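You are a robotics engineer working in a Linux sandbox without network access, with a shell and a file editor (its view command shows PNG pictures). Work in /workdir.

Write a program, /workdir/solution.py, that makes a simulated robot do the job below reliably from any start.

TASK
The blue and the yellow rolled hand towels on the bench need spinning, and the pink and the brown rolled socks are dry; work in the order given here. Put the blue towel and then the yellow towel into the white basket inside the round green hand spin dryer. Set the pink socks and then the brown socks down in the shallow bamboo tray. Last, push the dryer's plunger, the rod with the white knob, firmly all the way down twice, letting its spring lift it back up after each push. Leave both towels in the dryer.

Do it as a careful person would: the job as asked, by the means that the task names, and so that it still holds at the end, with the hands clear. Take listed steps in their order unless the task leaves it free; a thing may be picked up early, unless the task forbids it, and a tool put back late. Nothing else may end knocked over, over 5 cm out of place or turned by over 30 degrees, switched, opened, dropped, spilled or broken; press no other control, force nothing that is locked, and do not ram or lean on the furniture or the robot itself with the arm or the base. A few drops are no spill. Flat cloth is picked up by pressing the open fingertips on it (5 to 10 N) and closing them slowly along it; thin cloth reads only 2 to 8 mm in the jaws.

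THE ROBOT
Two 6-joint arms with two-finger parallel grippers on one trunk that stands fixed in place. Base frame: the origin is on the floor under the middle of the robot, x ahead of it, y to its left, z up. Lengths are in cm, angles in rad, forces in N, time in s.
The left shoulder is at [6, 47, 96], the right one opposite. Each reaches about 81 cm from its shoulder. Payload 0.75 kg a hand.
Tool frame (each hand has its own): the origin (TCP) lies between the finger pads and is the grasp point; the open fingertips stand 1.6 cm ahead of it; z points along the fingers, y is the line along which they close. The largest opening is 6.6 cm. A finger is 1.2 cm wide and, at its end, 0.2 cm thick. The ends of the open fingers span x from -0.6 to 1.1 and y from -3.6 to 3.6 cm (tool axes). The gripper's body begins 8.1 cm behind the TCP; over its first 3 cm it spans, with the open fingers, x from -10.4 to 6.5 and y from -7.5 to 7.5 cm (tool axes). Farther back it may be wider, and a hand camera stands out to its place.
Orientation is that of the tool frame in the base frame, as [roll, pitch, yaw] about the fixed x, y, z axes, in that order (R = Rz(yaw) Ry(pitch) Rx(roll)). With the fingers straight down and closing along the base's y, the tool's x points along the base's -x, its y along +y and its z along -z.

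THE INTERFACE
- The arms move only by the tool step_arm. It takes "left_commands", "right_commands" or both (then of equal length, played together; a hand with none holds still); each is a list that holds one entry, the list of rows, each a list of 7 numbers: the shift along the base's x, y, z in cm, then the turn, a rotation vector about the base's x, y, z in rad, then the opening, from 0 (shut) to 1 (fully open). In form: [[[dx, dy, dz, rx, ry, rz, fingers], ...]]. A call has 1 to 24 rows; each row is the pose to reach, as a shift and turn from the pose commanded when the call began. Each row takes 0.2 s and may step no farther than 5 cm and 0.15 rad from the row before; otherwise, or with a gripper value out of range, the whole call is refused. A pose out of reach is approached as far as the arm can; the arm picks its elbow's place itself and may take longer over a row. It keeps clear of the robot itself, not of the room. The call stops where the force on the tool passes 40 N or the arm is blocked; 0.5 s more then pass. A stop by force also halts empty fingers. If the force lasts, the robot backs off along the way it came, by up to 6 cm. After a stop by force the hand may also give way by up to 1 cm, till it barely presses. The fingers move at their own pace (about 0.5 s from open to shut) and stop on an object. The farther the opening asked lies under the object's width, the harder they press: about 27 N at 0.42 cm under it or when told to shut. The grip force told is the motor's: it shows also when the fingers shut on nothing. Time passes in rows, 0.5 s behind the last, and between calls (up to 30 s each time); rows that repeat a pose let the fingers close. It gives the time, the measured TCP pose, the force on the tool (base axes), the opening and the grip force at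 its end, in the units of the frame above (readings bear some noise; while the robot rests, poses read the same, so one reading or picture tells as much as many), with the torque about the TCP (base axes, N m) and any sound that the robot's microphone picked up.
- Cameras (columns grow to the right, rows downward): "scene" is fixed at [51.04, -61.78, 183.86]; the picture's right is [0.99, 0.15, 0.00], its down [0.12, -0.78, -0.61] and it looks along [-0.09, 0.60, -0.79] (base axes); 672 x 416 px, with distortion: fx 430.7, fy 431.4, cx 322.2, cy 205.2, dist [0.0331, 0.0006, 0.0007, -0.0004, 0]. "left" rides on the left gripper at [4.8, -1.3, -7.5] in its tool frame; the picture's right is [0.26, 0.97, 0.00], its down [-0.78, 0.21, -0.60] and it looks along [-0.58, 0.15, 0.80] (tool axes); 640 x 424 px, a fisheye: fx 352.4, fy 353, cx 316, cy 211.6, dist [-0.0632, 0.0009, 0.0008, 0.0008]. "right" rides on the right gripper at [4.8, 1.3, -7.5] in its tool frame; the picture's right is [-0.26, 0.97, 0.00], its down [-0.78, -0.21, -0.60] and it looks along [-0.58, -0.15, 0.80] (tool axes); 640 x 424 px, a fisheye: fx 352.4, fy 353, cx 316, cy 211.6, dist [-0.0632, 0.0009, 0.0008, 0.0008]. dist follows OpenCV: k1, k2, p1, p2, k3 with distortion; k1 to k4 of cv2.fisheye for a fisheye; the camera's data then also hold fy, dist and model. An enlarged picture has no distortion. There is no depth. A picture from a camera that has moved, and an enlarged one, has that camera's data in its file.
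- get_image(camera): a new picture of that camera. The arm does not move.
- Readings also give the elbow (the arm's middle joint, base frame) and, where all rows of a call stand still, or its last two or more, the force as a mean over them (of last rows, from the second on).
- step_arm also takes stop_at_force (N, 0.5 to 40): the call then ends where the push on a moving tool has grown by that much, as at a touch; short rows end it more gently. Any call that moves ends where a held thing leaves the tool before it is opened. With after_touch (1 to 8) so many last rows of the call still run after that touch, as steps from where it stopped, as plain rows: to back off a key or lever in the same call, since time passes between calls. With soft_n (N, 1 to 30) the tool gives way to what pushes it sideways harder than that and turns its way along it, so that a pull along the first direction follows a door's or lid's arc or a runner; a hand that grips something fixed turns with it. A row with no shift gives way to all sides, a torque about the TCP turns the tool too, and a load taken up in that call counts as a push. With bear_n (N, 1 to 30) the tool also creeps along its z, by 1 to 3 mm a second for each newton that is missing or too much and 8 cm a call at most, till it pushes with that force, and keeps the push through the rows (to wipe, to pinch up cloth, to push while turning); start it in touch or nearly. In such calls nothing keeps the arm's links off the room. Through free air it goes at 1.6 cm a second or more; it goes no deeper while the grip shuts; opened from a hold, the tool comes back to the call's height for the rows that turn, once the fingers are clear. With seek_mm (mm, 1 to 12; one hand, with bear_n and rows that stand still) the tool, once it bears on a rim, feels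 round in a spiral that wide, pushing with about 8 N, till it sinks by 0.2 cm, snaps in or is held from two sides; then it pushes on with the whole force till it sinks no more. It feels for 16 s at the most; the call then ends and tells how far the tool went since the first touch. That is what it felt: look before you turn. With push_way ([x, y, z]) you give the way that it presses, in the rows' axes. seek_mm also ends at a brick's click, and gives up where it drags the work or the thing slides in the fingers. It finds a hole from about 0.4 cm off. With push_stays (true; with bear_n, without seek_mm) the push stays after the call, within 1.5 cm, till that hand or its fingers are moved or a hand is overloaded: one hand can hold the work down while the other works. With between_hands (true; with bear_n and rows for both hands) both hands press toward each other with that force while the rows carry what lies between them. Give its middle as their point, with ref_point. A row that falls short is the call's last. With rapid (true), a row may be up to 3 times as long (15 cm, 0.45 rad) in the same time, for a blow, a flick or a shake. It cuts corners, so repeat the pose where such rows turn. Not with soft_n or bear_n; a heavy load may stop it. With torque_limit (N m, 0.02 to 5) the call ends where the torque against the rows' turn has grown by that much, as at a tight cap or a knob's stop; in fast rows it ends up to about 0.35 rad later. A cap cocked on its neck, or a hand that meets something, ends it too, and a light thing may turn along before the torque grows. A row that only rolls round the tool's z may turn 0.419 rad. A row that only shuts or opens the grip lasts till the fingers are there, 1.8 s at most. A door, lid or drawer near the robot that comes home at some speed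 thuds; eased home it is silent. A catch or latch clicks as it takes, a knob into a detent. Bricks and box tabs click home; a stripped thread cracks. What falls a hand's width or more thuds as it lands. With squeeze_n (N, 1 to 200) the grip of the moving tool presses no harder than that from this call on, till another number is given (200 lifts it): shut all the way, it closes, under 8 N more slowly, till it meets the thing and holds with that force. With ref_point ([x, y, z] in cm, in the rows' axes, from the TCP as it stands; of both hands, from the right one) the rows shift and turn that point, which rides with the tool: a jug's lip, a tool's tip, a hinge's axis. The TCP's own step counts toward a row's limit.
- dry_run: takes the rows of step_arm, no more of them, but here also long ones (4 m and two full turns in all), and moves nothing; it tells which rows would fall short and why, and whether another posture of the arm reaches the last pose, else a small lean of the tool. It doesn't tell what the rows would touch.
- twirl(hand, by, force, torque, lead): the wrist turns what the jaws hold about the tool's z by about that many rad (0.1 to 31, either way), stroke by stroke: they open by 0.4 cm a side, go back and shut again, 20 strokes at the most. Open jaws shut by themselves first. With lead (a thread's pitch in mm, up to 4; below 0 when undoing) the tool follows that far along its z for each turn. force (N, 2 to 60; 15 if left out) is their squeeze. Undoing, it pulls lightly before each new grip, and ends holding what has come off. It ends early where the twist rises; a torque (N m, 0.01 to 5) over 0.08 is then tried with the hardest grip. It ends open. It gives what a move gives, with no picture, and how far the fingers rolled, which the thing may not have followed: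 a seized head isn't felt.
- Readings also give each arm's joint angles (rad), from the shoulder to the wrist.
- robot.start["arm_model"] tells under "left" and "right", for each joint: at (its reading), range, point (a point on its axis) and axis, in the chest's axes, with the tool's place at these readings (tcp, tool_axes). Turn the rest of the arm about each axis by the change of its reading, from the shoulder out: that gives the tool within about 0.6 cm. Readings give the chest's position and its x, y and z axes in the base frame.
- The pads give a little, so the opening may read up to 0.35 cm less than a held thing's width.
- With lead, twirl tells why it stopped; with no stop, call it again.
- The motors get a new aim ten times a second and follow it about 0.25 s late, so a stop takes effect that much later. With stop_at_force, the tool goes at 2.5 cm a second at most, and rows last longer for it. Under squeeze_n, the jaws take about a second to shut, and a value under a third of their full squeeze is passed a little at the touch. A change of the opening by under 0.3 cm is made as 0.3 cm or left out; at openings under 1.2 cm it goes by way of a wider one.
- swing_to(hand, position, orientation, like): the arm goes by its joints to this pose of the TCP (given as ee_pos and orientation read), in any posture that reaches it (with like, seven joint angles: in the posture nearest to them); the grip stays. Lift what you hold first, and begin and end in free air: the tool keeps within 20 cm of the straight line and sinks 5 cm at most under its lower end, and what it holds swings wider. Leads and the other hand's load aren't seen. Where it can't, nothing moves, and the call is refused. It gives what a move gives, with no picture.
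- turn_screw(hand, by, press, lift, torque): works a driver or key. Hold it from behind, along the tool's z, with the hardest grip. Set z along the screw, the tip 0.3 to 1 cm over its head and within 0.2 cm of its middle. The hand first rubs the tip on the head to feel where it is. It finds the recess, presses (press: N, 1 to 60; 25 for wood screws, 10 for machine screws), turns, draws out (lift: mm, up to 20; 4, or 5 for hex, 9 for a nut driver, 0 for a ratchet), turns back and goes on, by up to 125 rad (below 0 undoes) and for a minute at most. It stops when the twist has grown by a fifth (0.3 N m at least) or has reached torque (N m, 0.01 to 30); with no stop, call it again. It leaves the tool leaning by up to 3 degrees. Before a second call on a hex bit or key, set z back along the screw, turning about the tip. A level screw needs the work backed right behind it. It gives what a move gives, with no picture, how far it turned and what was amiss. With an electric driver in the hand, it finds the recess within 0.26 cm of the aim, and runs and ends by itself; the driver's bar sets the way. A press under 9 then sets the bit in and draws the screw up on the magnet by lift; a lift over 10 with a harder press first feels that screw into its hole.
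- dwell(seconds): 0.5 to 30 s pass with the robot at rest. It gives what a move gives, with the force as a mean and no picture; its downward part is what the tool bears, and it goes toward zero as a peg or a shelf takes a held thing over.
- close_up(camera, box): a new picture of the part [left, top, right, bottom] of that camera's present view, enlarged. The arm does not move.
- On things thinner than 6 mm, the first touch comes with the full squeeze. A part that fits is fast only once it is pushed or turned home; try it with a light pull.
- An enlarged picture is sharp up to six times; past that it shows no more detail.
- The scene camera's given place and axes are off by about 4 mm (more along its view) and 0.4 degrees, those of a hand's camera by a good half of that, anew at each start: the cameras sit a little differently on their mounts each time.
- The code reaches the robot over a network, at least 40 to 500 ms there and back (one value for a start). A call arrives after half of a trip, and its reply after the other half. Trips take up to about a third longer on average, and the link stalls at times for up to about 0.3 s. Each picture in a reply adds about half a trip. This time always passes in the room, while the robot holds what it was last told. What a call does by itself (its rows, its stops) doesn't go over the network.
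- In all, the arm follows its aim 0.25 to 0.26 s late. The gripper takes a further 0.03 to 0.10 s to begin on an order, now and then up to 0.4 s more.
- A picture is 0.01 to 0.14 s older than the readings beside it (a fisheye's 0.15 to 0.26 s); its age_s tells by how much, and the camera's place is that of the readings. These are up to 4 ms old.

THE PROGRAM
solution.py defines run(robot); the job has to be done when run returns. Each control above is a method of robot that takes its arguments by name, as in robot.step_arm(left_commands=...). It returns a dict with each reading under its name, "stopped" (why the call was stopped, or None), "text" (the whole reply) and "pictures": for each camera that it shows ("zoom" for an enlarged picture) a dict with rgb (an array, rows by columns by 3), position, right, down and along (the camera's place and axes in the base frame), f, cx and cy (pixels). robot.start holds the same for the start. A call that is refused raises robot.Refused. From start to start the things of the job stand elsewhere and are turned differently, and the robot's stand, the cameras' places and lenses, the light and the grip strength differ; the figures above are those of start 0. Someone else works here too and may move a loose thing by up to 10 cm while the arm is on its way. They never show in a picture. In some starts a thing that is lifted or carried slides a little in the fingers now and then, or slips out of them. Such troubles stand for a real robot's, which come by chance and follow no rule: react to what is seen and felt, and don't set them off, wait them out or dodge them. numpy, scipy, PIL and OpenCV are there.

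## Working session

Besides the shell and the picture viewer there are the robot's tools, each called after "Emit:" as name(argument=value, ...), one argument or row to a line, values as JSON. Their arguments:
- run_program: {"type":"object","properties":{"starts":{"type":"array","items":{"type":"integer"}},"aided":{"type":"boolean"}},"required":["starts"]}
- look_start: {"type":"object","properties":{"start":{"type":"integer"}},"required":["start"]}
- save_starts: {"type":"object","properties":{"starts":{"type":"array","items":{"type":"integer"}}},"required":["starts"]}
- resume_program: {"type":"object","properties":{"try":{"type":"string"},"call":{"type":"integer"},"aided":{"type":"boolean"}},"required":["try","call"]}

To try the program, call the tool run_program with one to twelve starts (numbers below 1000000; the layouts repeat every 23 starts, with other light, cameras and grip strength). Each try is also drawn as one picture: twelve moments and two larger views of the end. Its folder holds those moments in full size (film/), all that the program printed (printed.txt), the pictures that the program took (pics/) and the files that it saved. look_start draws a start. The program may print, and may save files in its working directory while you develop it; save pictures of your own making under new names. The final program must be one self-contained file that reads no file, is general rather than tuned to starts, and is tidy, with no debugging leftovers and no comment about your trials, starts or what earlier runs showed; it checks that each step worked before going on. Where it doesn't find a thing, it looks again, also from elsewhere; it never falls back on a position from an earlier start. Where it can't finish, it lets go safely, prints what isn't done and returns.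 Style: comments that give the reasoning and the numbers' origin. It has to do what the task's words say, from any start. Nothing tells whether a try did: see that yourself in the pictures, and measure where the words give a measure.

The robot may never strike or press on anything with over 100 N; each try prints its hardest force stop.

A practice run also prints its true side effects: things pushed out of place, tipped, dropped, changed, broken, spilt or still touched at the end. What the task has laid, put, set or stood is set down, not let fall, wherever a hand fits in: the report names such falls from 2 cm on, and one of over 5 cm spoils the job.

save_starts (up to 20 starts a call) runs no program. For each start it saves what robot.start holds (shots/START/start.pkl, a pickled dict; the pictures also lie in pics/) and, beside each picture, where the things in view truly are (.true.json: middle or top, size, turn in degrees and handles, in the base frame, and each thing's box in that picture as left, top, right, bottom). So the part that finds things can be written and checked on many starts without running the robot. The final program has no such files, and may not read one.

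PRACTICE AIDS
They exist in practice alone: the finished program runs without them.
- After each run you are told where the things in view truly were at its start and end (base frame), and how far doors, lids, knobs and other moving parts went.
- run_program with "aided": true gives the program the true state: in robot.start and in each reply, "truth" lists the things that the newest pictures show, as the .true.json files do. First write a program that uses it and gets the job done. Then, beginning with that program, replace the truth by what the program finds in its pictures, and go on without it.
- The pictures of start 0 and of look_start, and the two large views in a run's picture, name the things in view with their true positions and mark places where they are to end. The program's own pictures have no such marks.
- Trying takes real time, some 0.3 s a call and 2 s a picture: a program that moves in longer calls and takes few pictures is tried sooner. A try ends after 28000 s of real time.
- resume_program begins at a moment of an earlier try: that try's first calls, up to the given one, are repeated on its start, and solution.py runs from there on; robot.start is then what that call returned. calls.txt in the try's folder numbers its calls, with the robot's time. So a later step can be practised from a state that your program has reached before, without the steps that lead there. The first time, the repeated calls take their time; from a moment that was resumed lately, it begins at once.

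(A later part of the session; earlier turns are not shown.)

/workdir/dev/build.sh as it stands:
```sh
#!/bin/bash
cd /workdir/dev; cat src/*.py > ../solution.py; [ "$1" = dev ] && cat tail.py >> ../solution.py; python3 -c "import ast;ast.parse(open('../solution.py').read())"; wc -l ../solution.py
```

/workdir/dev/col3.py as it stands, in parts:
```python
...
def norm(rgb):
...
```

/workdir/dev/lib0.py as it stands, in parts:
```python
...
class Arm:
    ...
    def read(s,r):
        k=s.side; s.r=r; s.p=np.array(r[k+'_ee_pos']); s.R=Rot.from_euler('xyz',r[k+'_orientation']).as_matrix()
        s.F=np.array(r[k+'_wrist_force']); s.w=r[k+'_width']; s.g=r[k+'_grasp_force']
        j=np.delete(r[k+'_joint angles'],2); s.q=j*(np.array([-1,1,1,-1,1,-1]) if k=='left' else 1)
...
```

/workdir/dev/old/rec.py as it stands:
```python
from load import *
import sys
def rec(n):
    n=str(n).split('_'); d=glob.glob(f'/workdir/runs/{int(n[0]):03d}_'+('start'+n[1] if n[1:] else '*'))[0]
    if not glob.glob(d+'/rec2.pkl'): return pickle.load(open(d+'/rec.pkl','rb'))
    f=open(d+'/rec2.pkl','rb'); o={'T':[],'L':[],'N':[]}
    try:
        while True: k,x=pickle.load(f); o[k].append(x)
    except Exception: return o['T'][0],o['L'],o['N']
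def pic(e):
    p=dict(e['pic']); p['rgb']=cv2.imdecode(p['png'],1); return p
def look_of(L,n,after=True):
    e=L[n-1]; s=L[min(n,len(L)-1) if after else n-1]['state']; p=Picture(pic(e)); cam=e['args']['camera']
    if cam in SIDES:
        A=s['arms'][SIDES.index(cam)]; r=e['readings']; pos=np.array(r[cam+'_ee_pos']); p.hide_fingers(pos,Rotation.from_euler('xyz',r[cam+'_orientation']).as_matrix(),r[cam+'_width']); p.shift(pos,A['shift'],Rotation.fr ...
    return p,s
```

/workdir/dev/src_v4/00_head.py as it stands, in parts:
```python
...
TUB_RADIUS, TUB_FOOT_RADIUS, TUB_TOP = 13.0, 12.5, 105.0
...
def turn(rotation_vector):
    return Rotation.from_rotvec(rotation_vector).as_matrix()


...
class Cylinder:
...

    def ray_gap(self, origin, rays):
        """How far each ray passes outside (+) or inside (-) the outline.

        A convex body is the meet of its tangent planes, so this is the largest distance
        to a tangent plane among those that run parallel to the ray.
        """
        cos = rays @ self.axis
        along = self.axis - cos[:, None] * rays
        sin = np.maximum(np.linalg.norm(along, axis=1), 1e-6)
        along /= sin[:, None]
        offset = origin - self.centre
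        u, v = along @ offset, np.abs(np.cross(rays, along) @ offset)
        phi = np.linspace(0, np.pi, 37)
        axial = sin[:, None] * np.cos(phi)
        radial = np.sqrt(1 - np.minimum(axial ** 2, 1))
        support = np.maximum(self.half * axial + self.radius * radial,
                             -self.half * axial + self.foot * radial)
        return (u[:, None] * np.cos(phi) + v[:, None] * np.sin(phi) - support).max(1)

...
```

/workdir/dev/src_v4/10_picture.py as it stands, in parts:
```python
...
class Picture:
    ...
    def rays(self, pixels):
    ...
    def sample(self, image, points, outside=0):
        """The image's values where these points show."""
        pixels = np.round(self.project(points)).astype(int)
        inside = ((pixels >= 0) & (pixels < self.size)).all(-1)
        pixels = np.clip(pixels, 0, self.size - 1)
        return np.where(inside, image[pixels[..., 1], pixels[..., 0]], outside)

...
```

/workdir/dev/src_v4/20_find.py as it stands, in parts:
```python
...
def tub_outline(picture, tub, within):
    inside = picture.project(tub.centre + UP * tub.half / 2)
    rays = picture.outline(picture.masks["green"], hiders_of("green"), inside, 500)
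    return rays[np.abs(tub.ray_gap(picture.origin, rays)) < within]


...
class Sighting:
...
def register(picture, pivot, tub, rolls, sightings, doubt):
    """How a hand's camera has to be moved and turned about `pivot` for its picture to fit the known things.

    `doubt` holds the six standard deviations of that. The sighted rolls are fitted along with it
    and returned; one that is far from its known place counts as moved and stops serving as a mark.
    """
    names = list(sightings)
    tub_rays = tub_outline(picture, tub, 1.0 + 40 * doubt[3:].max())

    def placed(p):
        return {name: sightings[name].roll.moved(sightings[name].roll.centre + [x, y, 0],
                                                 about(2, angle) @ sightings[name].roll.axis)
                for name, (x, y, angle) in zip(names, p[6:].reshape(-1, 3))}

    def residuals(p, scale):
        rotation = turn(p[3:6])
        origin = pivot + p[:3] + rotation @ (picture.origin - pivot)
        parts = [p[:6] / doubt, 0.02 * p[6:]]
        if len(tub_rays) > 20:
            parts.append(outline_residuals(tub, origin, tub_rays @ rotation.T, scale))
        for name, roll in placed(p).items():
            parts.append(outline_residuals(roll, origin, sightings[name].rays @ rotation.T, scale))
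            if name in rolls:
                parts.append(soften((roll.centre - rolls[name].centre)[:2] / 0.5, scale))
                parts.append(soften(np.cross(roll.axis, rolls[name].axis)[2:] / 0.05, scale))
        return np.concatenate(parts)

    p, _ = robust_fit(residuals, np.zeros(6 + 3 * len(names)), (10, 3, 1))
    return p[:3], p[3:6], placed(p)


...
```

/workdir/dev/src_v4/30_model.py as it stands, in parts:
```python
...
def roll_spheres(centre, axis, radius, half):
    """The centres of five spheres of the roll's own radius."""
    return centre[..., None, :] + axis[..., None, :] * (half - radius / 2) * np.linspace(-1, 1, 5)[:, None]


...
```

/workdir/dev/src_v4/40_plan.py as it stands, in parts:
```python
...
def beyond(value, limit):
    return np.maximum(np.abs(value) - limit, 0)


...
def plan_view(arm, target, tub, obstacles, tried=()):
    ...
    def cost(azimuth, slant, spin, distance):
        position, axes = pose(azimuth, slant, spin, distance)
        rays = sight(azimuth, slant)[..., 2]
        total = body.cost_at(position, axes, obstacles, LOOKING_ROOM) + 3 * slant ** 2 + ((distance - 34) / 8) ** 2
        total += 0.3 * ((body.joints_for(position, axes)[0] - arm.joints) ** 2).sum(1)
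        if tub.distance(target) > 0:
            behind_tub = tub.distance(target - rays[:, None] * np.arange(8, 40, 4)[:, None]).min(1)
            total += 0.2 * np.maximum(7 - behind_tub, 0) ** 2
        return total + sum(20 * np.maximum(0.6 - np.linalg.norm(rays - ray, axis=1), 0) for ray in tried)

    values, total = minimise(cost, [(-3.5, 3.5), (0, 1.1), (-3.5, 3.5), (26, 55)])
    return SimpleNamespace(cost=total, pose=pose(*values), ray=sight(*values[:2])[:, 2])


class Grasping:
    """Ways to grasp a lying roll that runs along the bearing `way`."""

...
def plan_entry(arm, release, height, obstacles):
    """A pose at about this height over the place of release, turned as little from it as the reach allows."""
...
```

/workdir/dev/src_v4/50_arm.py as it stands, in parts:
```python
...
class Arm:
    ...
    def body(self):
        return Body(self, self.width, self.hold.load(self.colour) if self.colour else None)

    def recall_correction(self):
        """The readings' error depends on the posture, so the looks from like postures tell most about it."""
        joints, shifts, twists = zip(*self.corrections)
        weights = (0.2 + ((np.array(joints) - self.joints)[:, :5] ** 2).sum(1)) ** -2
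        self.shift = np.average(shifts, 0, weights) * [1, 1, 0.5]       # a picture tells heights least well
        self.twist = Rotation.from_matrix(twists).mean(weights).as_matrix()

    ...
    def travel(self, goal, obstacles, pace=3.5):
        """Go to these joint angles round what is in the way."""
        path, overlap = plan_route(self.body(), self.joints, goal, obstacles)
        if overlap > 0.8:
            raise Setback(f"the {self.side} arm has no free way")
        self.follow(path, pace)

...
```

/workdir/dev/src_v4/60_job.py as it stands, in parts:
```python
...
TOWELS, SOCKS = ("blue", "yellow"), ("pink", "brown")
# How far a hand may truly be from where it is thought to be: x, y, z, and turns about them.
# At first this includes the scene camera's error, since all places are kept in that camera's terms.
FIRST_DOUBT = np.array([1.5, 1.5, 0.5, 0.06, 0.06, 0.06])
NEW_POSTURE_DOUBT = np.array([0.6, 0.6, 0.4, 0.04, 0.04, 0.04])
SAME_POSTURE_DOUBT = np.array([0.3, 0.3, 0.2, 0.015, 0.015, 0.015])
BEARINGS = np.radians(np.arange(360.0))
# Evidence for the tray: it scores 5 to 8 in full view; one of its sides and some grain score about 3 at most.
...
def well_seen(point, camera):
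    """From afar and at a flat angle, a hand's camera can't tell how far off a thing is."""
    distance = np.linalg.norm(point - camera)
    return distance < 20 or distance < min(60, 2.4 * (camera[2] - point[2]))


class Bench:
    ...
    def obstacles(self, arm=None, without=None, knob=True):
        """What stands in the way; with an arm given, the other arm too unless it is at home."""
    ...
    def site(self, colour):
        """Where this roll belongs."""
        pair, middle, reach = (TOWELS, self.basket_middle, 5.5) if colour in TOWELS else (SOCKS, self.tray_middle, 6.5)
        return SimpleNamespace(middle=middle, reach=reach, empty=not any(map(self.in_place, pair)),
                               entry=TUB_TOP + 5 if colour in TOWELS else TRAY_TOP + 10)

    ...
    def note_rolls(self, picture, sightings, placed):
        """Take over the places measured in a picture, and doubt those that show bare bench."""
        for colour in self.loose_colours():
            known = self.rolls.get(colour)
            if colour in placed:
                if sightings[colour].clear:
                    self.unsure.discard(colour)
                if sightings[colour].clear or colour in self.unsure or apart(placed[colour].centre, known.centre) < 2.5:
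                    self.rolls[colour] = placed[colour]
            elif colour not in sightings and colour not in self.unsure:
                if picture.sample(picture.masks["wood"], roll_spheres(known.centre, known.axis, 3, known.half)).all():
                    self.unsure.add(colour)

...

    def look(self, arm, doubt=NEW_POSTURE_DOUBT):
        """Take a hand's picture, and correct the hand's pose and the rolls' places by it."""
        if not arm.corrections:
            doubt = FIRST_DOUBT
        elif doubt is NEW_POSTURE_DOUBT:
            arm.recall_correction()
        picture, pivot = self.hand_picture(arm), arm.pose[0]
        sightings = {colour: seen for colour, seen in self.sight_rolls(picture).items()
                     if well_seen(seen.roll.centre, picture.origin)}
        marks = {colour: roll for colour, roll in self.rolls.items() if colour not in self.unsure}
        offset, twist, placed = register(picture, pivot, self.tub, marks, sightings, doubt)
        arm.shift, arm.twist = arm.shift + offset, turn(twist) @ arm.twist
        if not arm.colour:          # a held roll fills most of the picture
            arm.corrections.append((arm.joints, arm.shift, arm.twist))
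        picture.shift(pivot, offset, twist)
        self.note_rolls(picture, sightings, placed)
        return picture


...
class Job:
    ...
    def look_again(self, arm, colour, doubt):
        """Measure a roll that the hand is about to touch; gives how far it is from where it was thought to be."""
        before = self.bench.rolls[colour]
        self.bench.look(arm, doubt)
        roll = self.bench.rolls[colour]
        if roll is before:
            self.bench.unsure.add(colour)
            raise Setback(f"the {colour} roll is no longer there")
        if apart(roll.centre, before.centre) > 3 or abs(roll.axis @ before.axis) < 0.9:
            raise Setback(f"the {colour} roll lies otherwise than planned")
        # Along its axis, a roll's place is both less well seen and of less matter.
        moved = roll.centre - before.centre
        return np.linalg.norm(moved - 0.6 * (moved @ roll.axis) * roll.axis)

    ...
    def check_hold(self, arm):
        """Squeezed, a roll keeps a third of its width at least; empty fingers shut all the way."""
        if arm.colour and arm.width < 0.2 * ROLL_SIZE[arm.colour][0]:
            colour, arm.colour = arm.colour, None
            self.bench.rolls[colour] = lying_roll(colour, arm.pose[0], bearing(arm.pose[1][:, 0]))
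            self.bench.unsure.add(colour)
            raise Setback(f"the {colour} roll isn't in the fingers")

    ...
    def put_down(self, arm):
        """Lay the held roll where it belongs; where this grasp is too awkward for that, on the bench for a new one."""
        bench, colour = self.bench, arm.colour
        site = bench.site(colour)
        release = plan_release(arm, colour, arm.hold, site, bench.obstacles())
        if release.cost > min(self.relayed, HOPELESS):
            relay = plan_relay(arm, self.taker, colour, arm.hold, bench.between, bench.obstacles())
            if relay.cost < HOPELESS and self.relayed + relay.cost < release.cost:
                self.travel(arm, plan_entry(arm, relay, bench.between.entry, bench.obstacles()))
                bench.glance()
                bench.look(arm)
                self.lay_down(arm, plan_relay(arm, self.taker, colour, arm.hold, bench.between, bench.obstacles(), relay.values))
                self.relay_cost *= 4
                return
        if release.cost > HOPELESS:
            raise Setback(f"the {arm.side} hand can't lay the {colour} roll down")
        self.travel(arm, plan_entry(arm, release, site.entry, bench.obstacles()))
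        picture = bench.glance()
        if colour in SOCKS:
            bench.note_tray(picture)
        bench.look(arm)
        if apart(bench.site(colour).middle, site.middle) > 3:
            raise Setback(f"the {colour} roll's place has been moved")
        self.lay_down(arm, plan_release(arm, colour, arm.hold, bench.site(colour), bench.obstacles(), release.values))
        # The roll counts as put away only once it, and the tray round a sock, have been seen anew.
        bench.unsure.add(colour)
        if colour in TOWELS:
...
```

```bash
cd /workdir/dev; python3 - <<'E'
import re
def sub(f,a,b,n=1):
    s=open(f).read(); assert s.count(a)>=1,(f,a); assert n!=1 or s.count(a)==1,(f,a,s.count(a)); open(f,'w').write(s.replace(a,b))
f='src/20_find.py'
sub(f,'''    `doubt` holds the six standard deviations of that. The sighted rolls are fitted along with it
    and returned; one that is far from its known place counts as moved and stops serving as a mark.
    """
    names = list(sightings)
    tub_rays = tub_outline(picture, tub, 1.0 + 40 * doubt[3:].max())
''','''    `doubt` holds the standard deviations of that. The height is left as read, since a picture tells it
    less well than the joints do. The sighted rolls are fitted along with it and returned; one that is
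    far from its known place counts as moved and stops serving as a mark.
    """
    names = list(sightings)
    tub_rays = tub_outline(picture, tub, 1.0 + 40 * doubt.turn)
''')
sub(f,'p[6:].reshape(-1, 3)','p[5:].reshape(-1, 3)')
sub(f,'''        rotation = turn(p[3:6])
        origin = pivot + p[:3] + rotation @ (picture.origin - pivot)
        parts = [p[:6] / doubt, 0.02 * p[6:]]
''','''        rotation = turn(p[2:5])
        origin = pivot + [*p[:2], 0] + rotation @ (picture.origin - pivot)
        parts = [p[:2] / doubt.shift, p[2:5] / doubt.turn, 0.02 * p[5:]]
''')
sub(f,'''np.zeros(6 + 3 * len(names)), (10, 3, 1))
    return p[:3], p[3:6], placed(p)''','''np.zeros(5 + 3 * len(names)), (10, 3, 1))
    return np.append(p[:2], 0), p[2:5], placed(p)''')
f='src/50_arm.py'
sub(f,'''np.average(shifts, 0, weights) * [1, 1, 0.5]       # a picture tells heights least well''','np.average(shifts, 0, weights)')
f='src/60_job.py'
sub(f,'''# How far a hand may truly be from where it is thought to be: x, y, z, and turns about them.
# At first this includes the scene camera's error, since all places are kept in that camera's terms.
FIRST_DOUBT = np.array([1.5, 1.5, 0.5, 0.06, 0.06, 0.06])
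NEW_POSTURE_DOUBT = np.array([0.6, 0.6, 0.4, 0.04, 0.04, 0.04])
SAME_POSTURE_DOUBT = np.array([0.3, 0.3, 0.2, 0.015, 0.015, 0.015])
''','''# How far a hand may truly be from where it is thought to be. At first this includes
# the scene camera's error, since all places are kept in that camera's terms.
Doubt = namedtuple("Doubt", "shift turn")
FIRST_DOUBT, NEW_POSTURE_DOUBT, SAME_POSTURE_DOUBT = Doubt(1.5, 0.06), Doubt(0.6, 0.04), Doubt(0.3, 0.015)
''')
sub(f,'''    def look(self, arm, doubt=NEW_POSTURE_DOUBT):
        """Take a hand's picture, and correct the hand's pose and the rolls' places by it."""''','''    def look(self, arm, doubt=NEW_POSTURE_DOUBT, target=None):
        """Take a hand's picture, and correct the hand's pose and the rolls' places by it.
        The `target` is a roll that the hand points at, so it is measured from any angle."""''')
sub(f,'''                     if well_seen(seen.roll.centre, picture.origin)}''','''                     if colour == target or well_seen(seen.roll.centre, picture.origin)}''')
sub(f,'''        before = self.bench.rolls[colour]
        self.bench.look(arm, doubt)
        roll = self.bench.rolls[colour]
        if roll is before:
            self.bench.unsure.add(colour)
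''','''        before = self.bench.rolls[colour]
        picture = self.bench.look(arm, doubt, colour)
        roll = self.bench.rolls[colour]
        # If no outline fits, it has at least to show its colour all along the place where it lay.
        if roll is before and picture.sample(picture.masks[colour], roll.core()).mean() < 0.7:
            self.bench.unsure.add(colour)
''')
sub(f,'''picture.sample(picture.masks["wood"], roll_spheres(known.centre, known.axis, 3, known.half)).all()''','''picture.sample(picture.masks["wood"], known.core()).all()''')
sub(f,'''                self.travel(arm, plan_entry(arm, relay, bench.between.entry, bench.obstacles()))
''','''                self.travel(arm, plan_entry(arm, relay, bench.between.entry, bench.obstacles()))
                self.check_hold(arm)
''')
sub(f,'''        self.travel(arm, plan_entry(arm, release, site.entry, bench.obstacles()))
        picture''','''        self.travel(arm, plan_entry(arm, release, site.entry, bench.obstacles()))
        self.check_hold(arm)
        picture''')
f='src/00_head.py'
sub(f,'''    def ray_gap(self, origin, rays):''','''    def core(self):
        """Five points along the axis, well within the body."""
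        return self.centre + np.outer(np.linspace(-1, 1, 5), (self.half - 1.5) * self.axis)

    def ray_gap(self, origin, rays):''')
f='src/40_plan.py'
sub(f,'''            total += 0.2 * np.maximum(7 - behind_tub, 0) ** 2
        return total + sum(20 * np.maximum(0.6 - np.linalg.norm(rays - ray, axis=1), 0) for ray in tried)
''','''            total += 0.2 * np.maximum(7 - behind_tub, 0) ** 2
            spacing = 0.6
        else:
            # The tub's rim hides the near part of the basket's floor unless the view is almost straight down.
            at_rim = target + rays * (TUB_TOP - target[2]) / rays[:, 2:] - tub.centre
            total += 0.25 * beyond(np.hypot(at_rim[:, 0], at_rim[:, 1]), 3) ** 2
            spacing = 0.25
        return total + sum(12 * np.maximum(1 - np.linalg.norm(rays - ray, axis=1) / spacing, 0) for ray in tried)
''')
E
python3 r.py 15_66 19 48 | cut -c1-200; python3 v.py 15_66 3 520 30m 32m 34m 36m 39m 41m
```

```text
19 40s deliver/pick/set_fingers rx1 at 38.7 -13.1 87.0 w1.4 F -1 -0 4
20 42s deliver/pick/move_to rx6 at 37.1 -12.3 95.4 w1.3 F 1 -1 -9
21 48s travel/travel_to/travel rx13 at 42.0 -45.3 109.8 w1.3 F 2 1 4
22 48s put_down/glance/scene_picture
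23 48s put_down/look/hand_picture r shift -0.4 0.2 0.0 twist -1.0 0.5 1.0
24 54s lay_down/travel_to/travel rx9 at 42.4 -45.4 97.0 w1.3 F 2 1 7
25 55s lay_down/settle_at/move_to rx4 at 42.2 -45.6 92.7 w1.3 F 2 1 7
26 57s put_down/lay_down/set_fingers rx1 at 42.1 -45.6 92.7 w5.2 F 2 -0 2
27 59s put_down/lay_down/move_to rx4 at 42.2 -45.4 96.7 w5.2 F 0 -2 -10
28 63s put_down/travel_to/travel rx6 at 42.2 -45.5 109.8 w5.2 F -13 -4 -9
29 65s travel/travel_to/travel rx6 at 26.4 -40.0 113.1 w6.6 F 9 4 6
30 65s inspect/look/hand_picture r shift -0.5 0.3 -0.1 twist -0.4 -0.7 -0.1 bl(48.6 -47.7)
31 65s locate/glance/scene_picture bl(43.4 -46.6)
32 70s travel/travel_to/travel rx9 at 35.4 -58.2 112.1 w6.6 F -12 10 -9
33 70s inspect/look/hand_picture r shift -0.3 0.1 -0.1 twist -1.0 0.2 1.8 bl(43.5 -45.6)
34 76s travel/travel_to/travel rx20 at 49.7 -54.3 113.6 w6.6 F -20 4 -11
35 76s inspect/look/hand_picture r shift -0.4 0.1 -0.0 twist -1.0 0.2 1.1 ye(68.1 -14.5) bl(43.6 -44.6)
36 80s travel/travel_to/travel rx11 at 53.6 -20.4 109.7 w6.6 F 3 1 7
37 80s inspect/look/hand_picture r shift -0.0 0.2 -0.1 twist -0.9 -0.3 0.4
38 86s travel/travel_to/travel rx9 at 33.6 -24.2 112.9 w6.6 F 8 12 5
39 86s inspect/look/hand_picture r shift -0.4 0.5 -0.0 twist -1.3 0.9 1.1 pi(36.7 -2.1) bl(43.4 -47.7)
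40 95s travel/travel_to/travel rx20 at 43.2 -67.0 106.5 w6.6 F -14 14 -8
41 95s inspect/look/hand_picture r shift -0.3 -0.1 0.1 twist -1.8 0.5 1.6
42 102s travel/travel_to/travel rx22 at 41.3 2.6 109.4 w6.6 F -14 -18 -8
43 102s inspect/look/hand_picture r shift -0.3 -0.1 -0.2 twist 0.1 -0.7 1.3 ye(68.1 -14.7) pi(37.2 -1.6) br(44.2 22.2)
44 106s travel/travel_to/travel rx7 at 53.0 -7.4 104.6 w6.6 F -16 -20 -7
45 106s inspect/look/hand_picture r shift -0.2 0.2 -0.2 twist -0.8 0.7 1.5 ye(68.1 -14.7)
46 110s travel/travel_to/travel rx11 at 49.7 -37.8 114.2 w6.6 F 1 1 -9
47 110s inspect/look/hand_picture r shift -0.4 0.0 0.2 twist -0.3 1.0 1.0 ye(68.2 -14.5) bl(42.6 -46.7) unsure=
48 110s locate/glance/scene_pictureTraceback (most recent call last):
  File "/workdir/dev/v.py", line 10, in <module>
    e=L[n-1]; s=L[min(n,len(L)-1)]['state']; p=Picture(pic(e)); cam=e['args']['camera']
                                                       ~~~^^^
  File "/workdir/dev/rec.py", line 11, in pic
    p=dict(e['pic']); p['rgb']=cv2.imdecode(p['png'],1); return p
           ~^^^^^^^
KeyError: 'pic'
```

```bash
cd /workdir/dev; python3 v.py 15_66 3 520 30 33 35 30m 33m 35m
```

```text
(no output)
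```

View /workdir/dev/a.png

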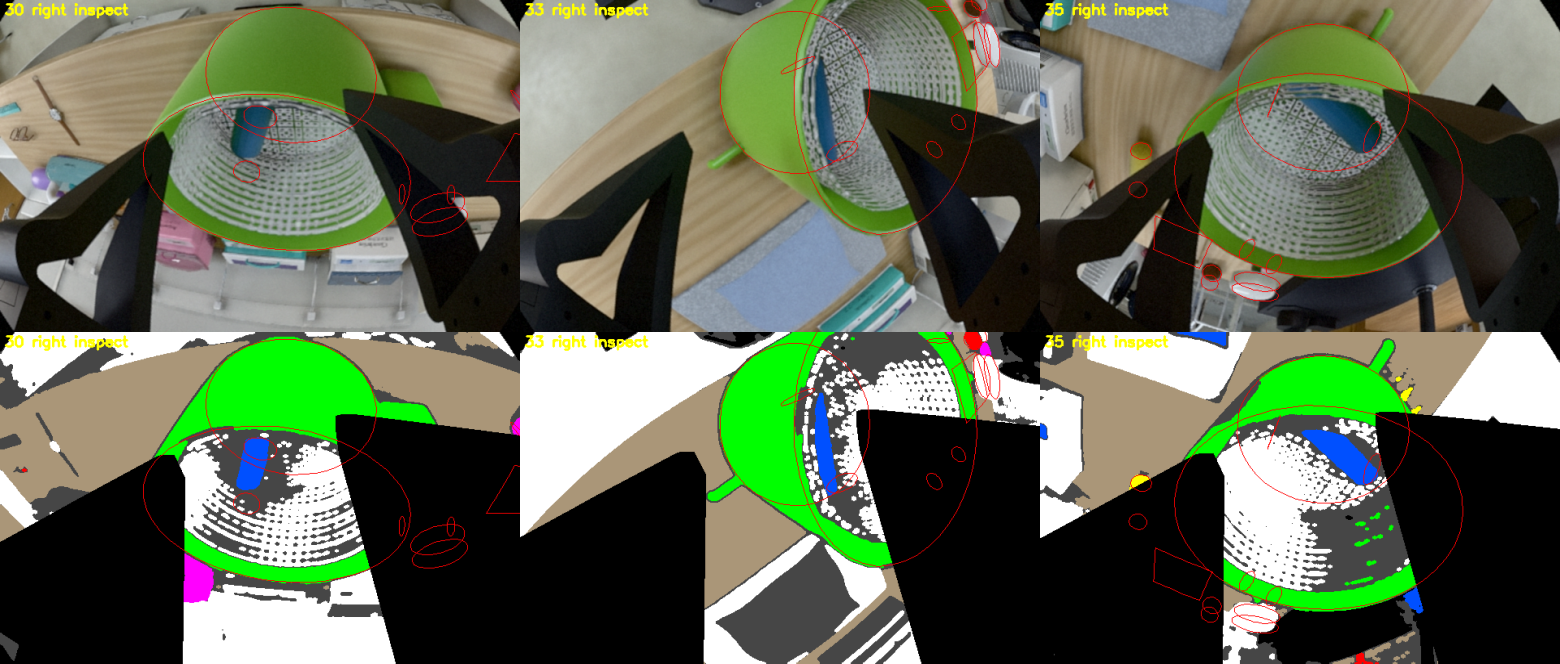

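```bash
cd /workdir/dev; sed -i 's/(hue > 190) \& (hue < 235)/(hue > 182) \& (hue < 235)/' src/10_picture.py; (python3 t10.py 20 5 1 2 | cut -c1-260 > o2.txt &) ; python3 t10.py 3 4 6 7 | cut -c1-260; sleep 20; cat o2.txt; cat t18.py
```

```text
3 bl 3s l c0 k-0 l0 p0 o-0.0 u0.2(b0.0 r9.0 l5.4 f0.6 e1.4)> |RELAY(120) c0 -12,-2 l4 p0(b0.0 r7.4 l5.3 f0.8 e1.0)>>>
3 bl 3s r c0 k-0 l4 p-25 o0.1 u0.2(b0.0 r3.4 l3.3 f0.4 e0.9)>> |put c2 -1,3 l18 p-15(b0.0 r2.4 l7.1 f0.1 e1.2)>>> view c0 5>
3 ye 2s l c0 k0 l-3 p-30 o0.3 u0.2(b0.0 r9.0 l7.7 f0.5 e0.9)>> |RELAY(170) c0 -12,-4 l1 p-31(b0.0 r3.1 l3.1 f0.9 e1.1)>>>
3 ye 2s r c0 k0 l0 p-24 o0.2 u0.2(b0.0 r2.9 l2.3 f0.6 e0.9)>> |put c2 1,-3 l20 p-13(b0.0 r2.3 l0.6 f0.1 e1.4)>>> view c1 12>
3 pi 2s l c0 k0 l-0 p0 o-0.0 u0.2(b0.0 r9.0 l4.5 f1.3 e1.5)>> |put c0 -0,-4 l4 p-6(b0.0 r9.0 l1.8 f1.3 e0.9)>>> view c1 19>
3 br 2s l c0 k0 l-0 p0 o0.0 u0.2(b0.0 r9.0 l6.7 f1.3 e1.9)> |put c0 -0,3 l3 p-2(b0.0 r9.0 l1.0 f1.4 e0.9)>>> view c0 17>
4 bl 3s r c0 k0 l-4 p-19 o0.2 u0.2(b0.0 r3.1 l2.7 f0.4 e0.9)> |put c1 3,1 l-18 p-14(b0.0 r2.3 l9.0 f0.1 e1.7)>>> view c0 5>
4 ye 2s l c0 k-0 l2 p-31 o0.2 u0.2(b0.0 r8.0 l3.3 f0.6 e0.9)>> |RELAY(95) c0 -12,2 l1 p-33(b0.0 r3.2 l3.7 f0.9 e1.3)>>>
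4 ye 2s r c0 k-0 l-0 p-16 o0.1 u0.2(b0.0 r3.0 l2.8 f0.6 e0.9)>> |put c2 -3,-2 l19 p-11(b0.0 r2.2 l0.6 f0.1 e1.4)>>> view c0 5>
4 pi 2s l c0 k0 l0 p-0 o-0.0 u0.2(b0.0 r9.0 l8.5 f1.3 e1.8)>> |put c0 0,-4 l-2 p1(b0.0 r8.2 l1.8 f1.5 e1.1)>>> view c0 13>
4 br 2s l c0 k0 l-0 p0 o-0.0 u0.2(b0.0 r9.0 l7.4 f1.3 e2.2)> |put c0 -0,3 l2 p1(b0.0 r8.2 l1.0 f1.5 e1.3)>>> view c0 17>
6 bl 3s r c0 k-0 l4 p-13 o0.1 u0.2(b0.0 r3.5 l8.4 f0.4 e0.9)> |put c1 -3,-1 l-17 p-14(b0.0 r2.3 l9.0 f0.2 e1.5)>>> view c0 7>
6 ye 2s l c0 k-0 l0 p-13 o0.1 u0.2(b0.0 r9.0 l2.7 f0.6 e0.9)>> |RELAY(110) c0 -12,3 l6 p-15(b0.0 r5.7 l5.1 f0.6 e1.3)>>>
6 ye 2s r c0 k-0 l2 p-17 o0.1 u0.2(b0.0 r3.0 l4.0 f0.5 e0.9)>> |put c2 3,2 l19 p-10(b0.0 r2.2 l0.7 f0.1 e1.7)>>> view c0 5>
6 pi 3s l c0 k-0 l-0 p-0 o-0.0 u0.2(b0.0 r9.0 l5.7 f1.3 e1.9)>> |put c0 -0,4 l5 p1(b0.0 r9.0 l1.9 f1.3 e1.3)>>> view c0 3>
6 br 2s l c0 k0 l0 p-0 o0.0 u0.2(b0.0 r9.0 l9.0 f1.3 e2.2)> |put c0 0,-3 l-3 p1(b0.0 r8.1 l1.0 f1.4 e1.1)>>> view c0 10>
7 bl 3s r c0 k0 l1 p-12 o0.0 u0.2(b0.0 r3.0 l3.0 f0.6 e1.0)> |put c1 0,-3 l18 p-15(b0.0 r2.3 l9.0 f0.1 e1.6)>>> view c0 12>
7 ye 2s l c1 k-1 l5 p-32 o0.2 u0.2(b0.0 r9.0 l1.0 f0.4 e0.9)>> |RELAY(96) c0 -12,2 l1 p-34(b0.0 r4.2 l4.3 f1.0 e1.0)>>>
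7 ye 2s r c0 k0 l-3 p-11 o0.0 u0.2(b0.0 r3.4 l3.0 f0.4 e1.0)>> |put c2 1,3 l-19 p-11(b0.0 r2.1 l0.7 f0.1 e1.7)>>> view c0 9>
7 pi 2s l c0 k-0 l0 p-0 o0.0 u0.2(b0.0 r9.0 l1.4 f1.3 e1.7)>> |put c0 0,4 l2 p5(b0.0 r9.0 l1.8 f1.5 e1.0)>>> view c0 3>
7 br 2s l c0 k0 l0 p-0 o0.0 u0.2(b0.0 r9.0 l8.3 f1.3 e2.0)> |put c0 -0,-4 l10 p-3(b0.0 r9.0 l1.0 f1.0 e0.9)>>> view c0 12>
20 bl 4s r c0 k-1 l4 p-15 o0.4 u0.2(b0.0 r2.9 l2.6 f0.4 e1.6)> |put c2 2,-3 l17 p-14(b0.0 r2.2 l7.6 f0.2 e2.0)>>> view c0 12>
20 ye 2s r c24 k26 l46 p37 o2.1 u1.0(b0.0 r-0.1 l4.2 f-0.0 e0.5)> |put c4 1,3 l13 p11(b0.0 r1.6 l0.9 f1.2 e1.8)>>[1.1@59s4,3.7 OV0.0 L14]> view c0 4>
20 pi 3s l c0 k-0 l3 p-10 o0.1 u0.2(b0.0 r9.0 l9.0 f1.1 e1.0)>> |put c1 0,4 l7 p-17(b0.0 r9.0 l1.7 f1.2 e1.0)>>> view c1 19>
20 br 2s l c0 k-0 l-0 p-0 o0.0 u0.2(b0.0 r9.0 l2.4 f1.3 e1.5)> |put c1 -1,-4 l-22 p13(b0.0 r9.0 l0.9 f0.5 e0.8)>>> view c0 12>
5 bl 2s r c0 k-0 l-0 p0 o0.0 u0.2(b0.0 r6.1 l6.1 f0.6 e1.4)> |put c2 -3,-1 l-17 p-11(b0.0 r2.1 l9.0 f0.2 e1.5)>>> view c0 4>
5 ye 2s r c6 k8 l39 p49 o-2.5 u0.6(b0.0 r2.1 l1.6 f0.1 e0.7)> |RELAY(24) c0 -11,3 l1 p47(b0.0 r9.0 l3.2 f1.9 e1.4)>>>
5 ye 2s r c0 k-0 l-0 p0 o0.0 u0.2(b0.0 r5.8 l5.0 f0.6 e1.2)> |put c2 3,2 l17 p-7(b0.0 r2.1 l0.8 f0.2 e1.7)>>> view c0 5>
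5 pi 2s l c0 k-0 l-2 p-3 o0.0 u0.2(b0.0 r9.0 l2.7 f1.1 e1.1)>> |put c1 0,4 l11 p-15(b0.0 r9.0 l1.6 f0.9 e1.0)>>> view c1 19>
5 br 2s l c0 k0 l0 p-0 o0.0 u0.2(b0.0 r9.0 l9.0 f1.3 e1.9)> |put c1 -0,-4 l21 p-15(b0.0 r9.0 l0.9 f0.4 e0.8)>>> view c0 14>
1 bl 3s r c0 k-2 l9 p-19 o0.1 u0.4(b0.0 r3.0 l7.2 f0.3 e0.8)> |put c1 3,-2 l18 p-14(b0.0 r2.4 l9.0 f0.3 e1.4)>>> view c1 12>
1 ye 2s l c1 k-3 l5 p33 o-0.4 u0.3(b0.0 r9.0 l0.6 f0.8 e0.9)>> |RELAY(97) c1 -12,2 l-9 p36(b0.0 r4.7 l4.1 f1.0 e1.3)>>>
1 ye 2s r c0 k0 l-4 p-30 o0.3 u0.2(b0.0 r3.0 l2.9 f0.4 e0.9)>> |put c3 -2,3 l-19 p-13(b0.0 r2.2 l0.6 f0.1 e1.3)>>[1.2@59s0,3.6 OV0.0 L17]> view c1 12>
1 pi 2s l c0 k0 l0 p0 o-0.0 u0.2(b0.0 r9.0 l1.8 f1.3 e1.3)>> |put c1 -0,4 l-3 p10(b0.0 r9.0 l1.8 f1.5 e0.9)>>> view c0 5>
1 br 2s l c0 k0 l0 p0 o0.0 u0.2(b0.0 r9.0 l7.2 f1.3 e1.8)> |put c1 -0,-4 l-15 p7(b0.0 r9.0 l1.0 f0.8 e0.9)>>> view c0 7>
2 bl 2s r c0 k-1 l10 p-12 o0.0 u0.4(b0.0 r2.9 l6.9 f0.3 e0.9)> |put c1 2,3 l-18 p-15(b0.0 r2.3 l7.9 f0.3 e1.8)>>> view c0 8>
2 ye 2s l c1 k-0 l1 p-43 o0.5 u0.2(b0.0 r7.1 l5.2 f0.7 e0.8)>> |RELAY(103) c0 -12,2 l2 p-43(b0.0 r4.2 l4.5 f1.0 e1.4)>>>
2 ye 2s r c0 k0 l-2 p-16 o0.1 u0.2(b0.0 r3.0 l3.3 f0.5 e0.9)>> |put c2 -0,-3 l19 p-10(b0.0 r2.2 l0.8 f0.1 e1.6)>>> view c0 11>
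2 pi 4s l c0 k-0 l-0 p-0 o-0.0 u0.2(b0.0 r9.0 l3.7 f1.3 e2.0)>> |put c0 0,-4 l-0 p1(b0.0 r8.1 l1.8 f1.6 e1.1)>>> view c0 12>
2 br 3s l c0 k0 l-0 p-0 o-0.0 u0.2(b0.0 r9.0 l8.6 f1.3 e2.3)> |put c0 -0,3 l-1 p-1(b0.0 r9.0 l1.0 f1.5 e1.3)>>> view c0 3>
import pickle,numpy as np
L=lambda n:pickle.load(open(f'o_{n}A.pkl','rb'))+pickle.load(open(f'o_{n}B.pkl','rb'))
a,b=L('old'),L('new')
print(len(a),sum(x[4] is not None for x in a),sum(x[4] is not None for x in b))
f=lambda x:'-' if x[4] is None else f'{x[4]:.2f}/{x[5]:.1f}'
for x,y in zip(a,b):
    if (x[4] is None)!=(y[4] is None) or (x[4] and (abs(x[5]-y[5])>.7 or y[5]>3 and y[4]>.45)): print(*x[:4],f(x),f(y))
```

```bash
cd /workdir/dev; ./build.sh dev
```

```text
1671 ../solution.py
```

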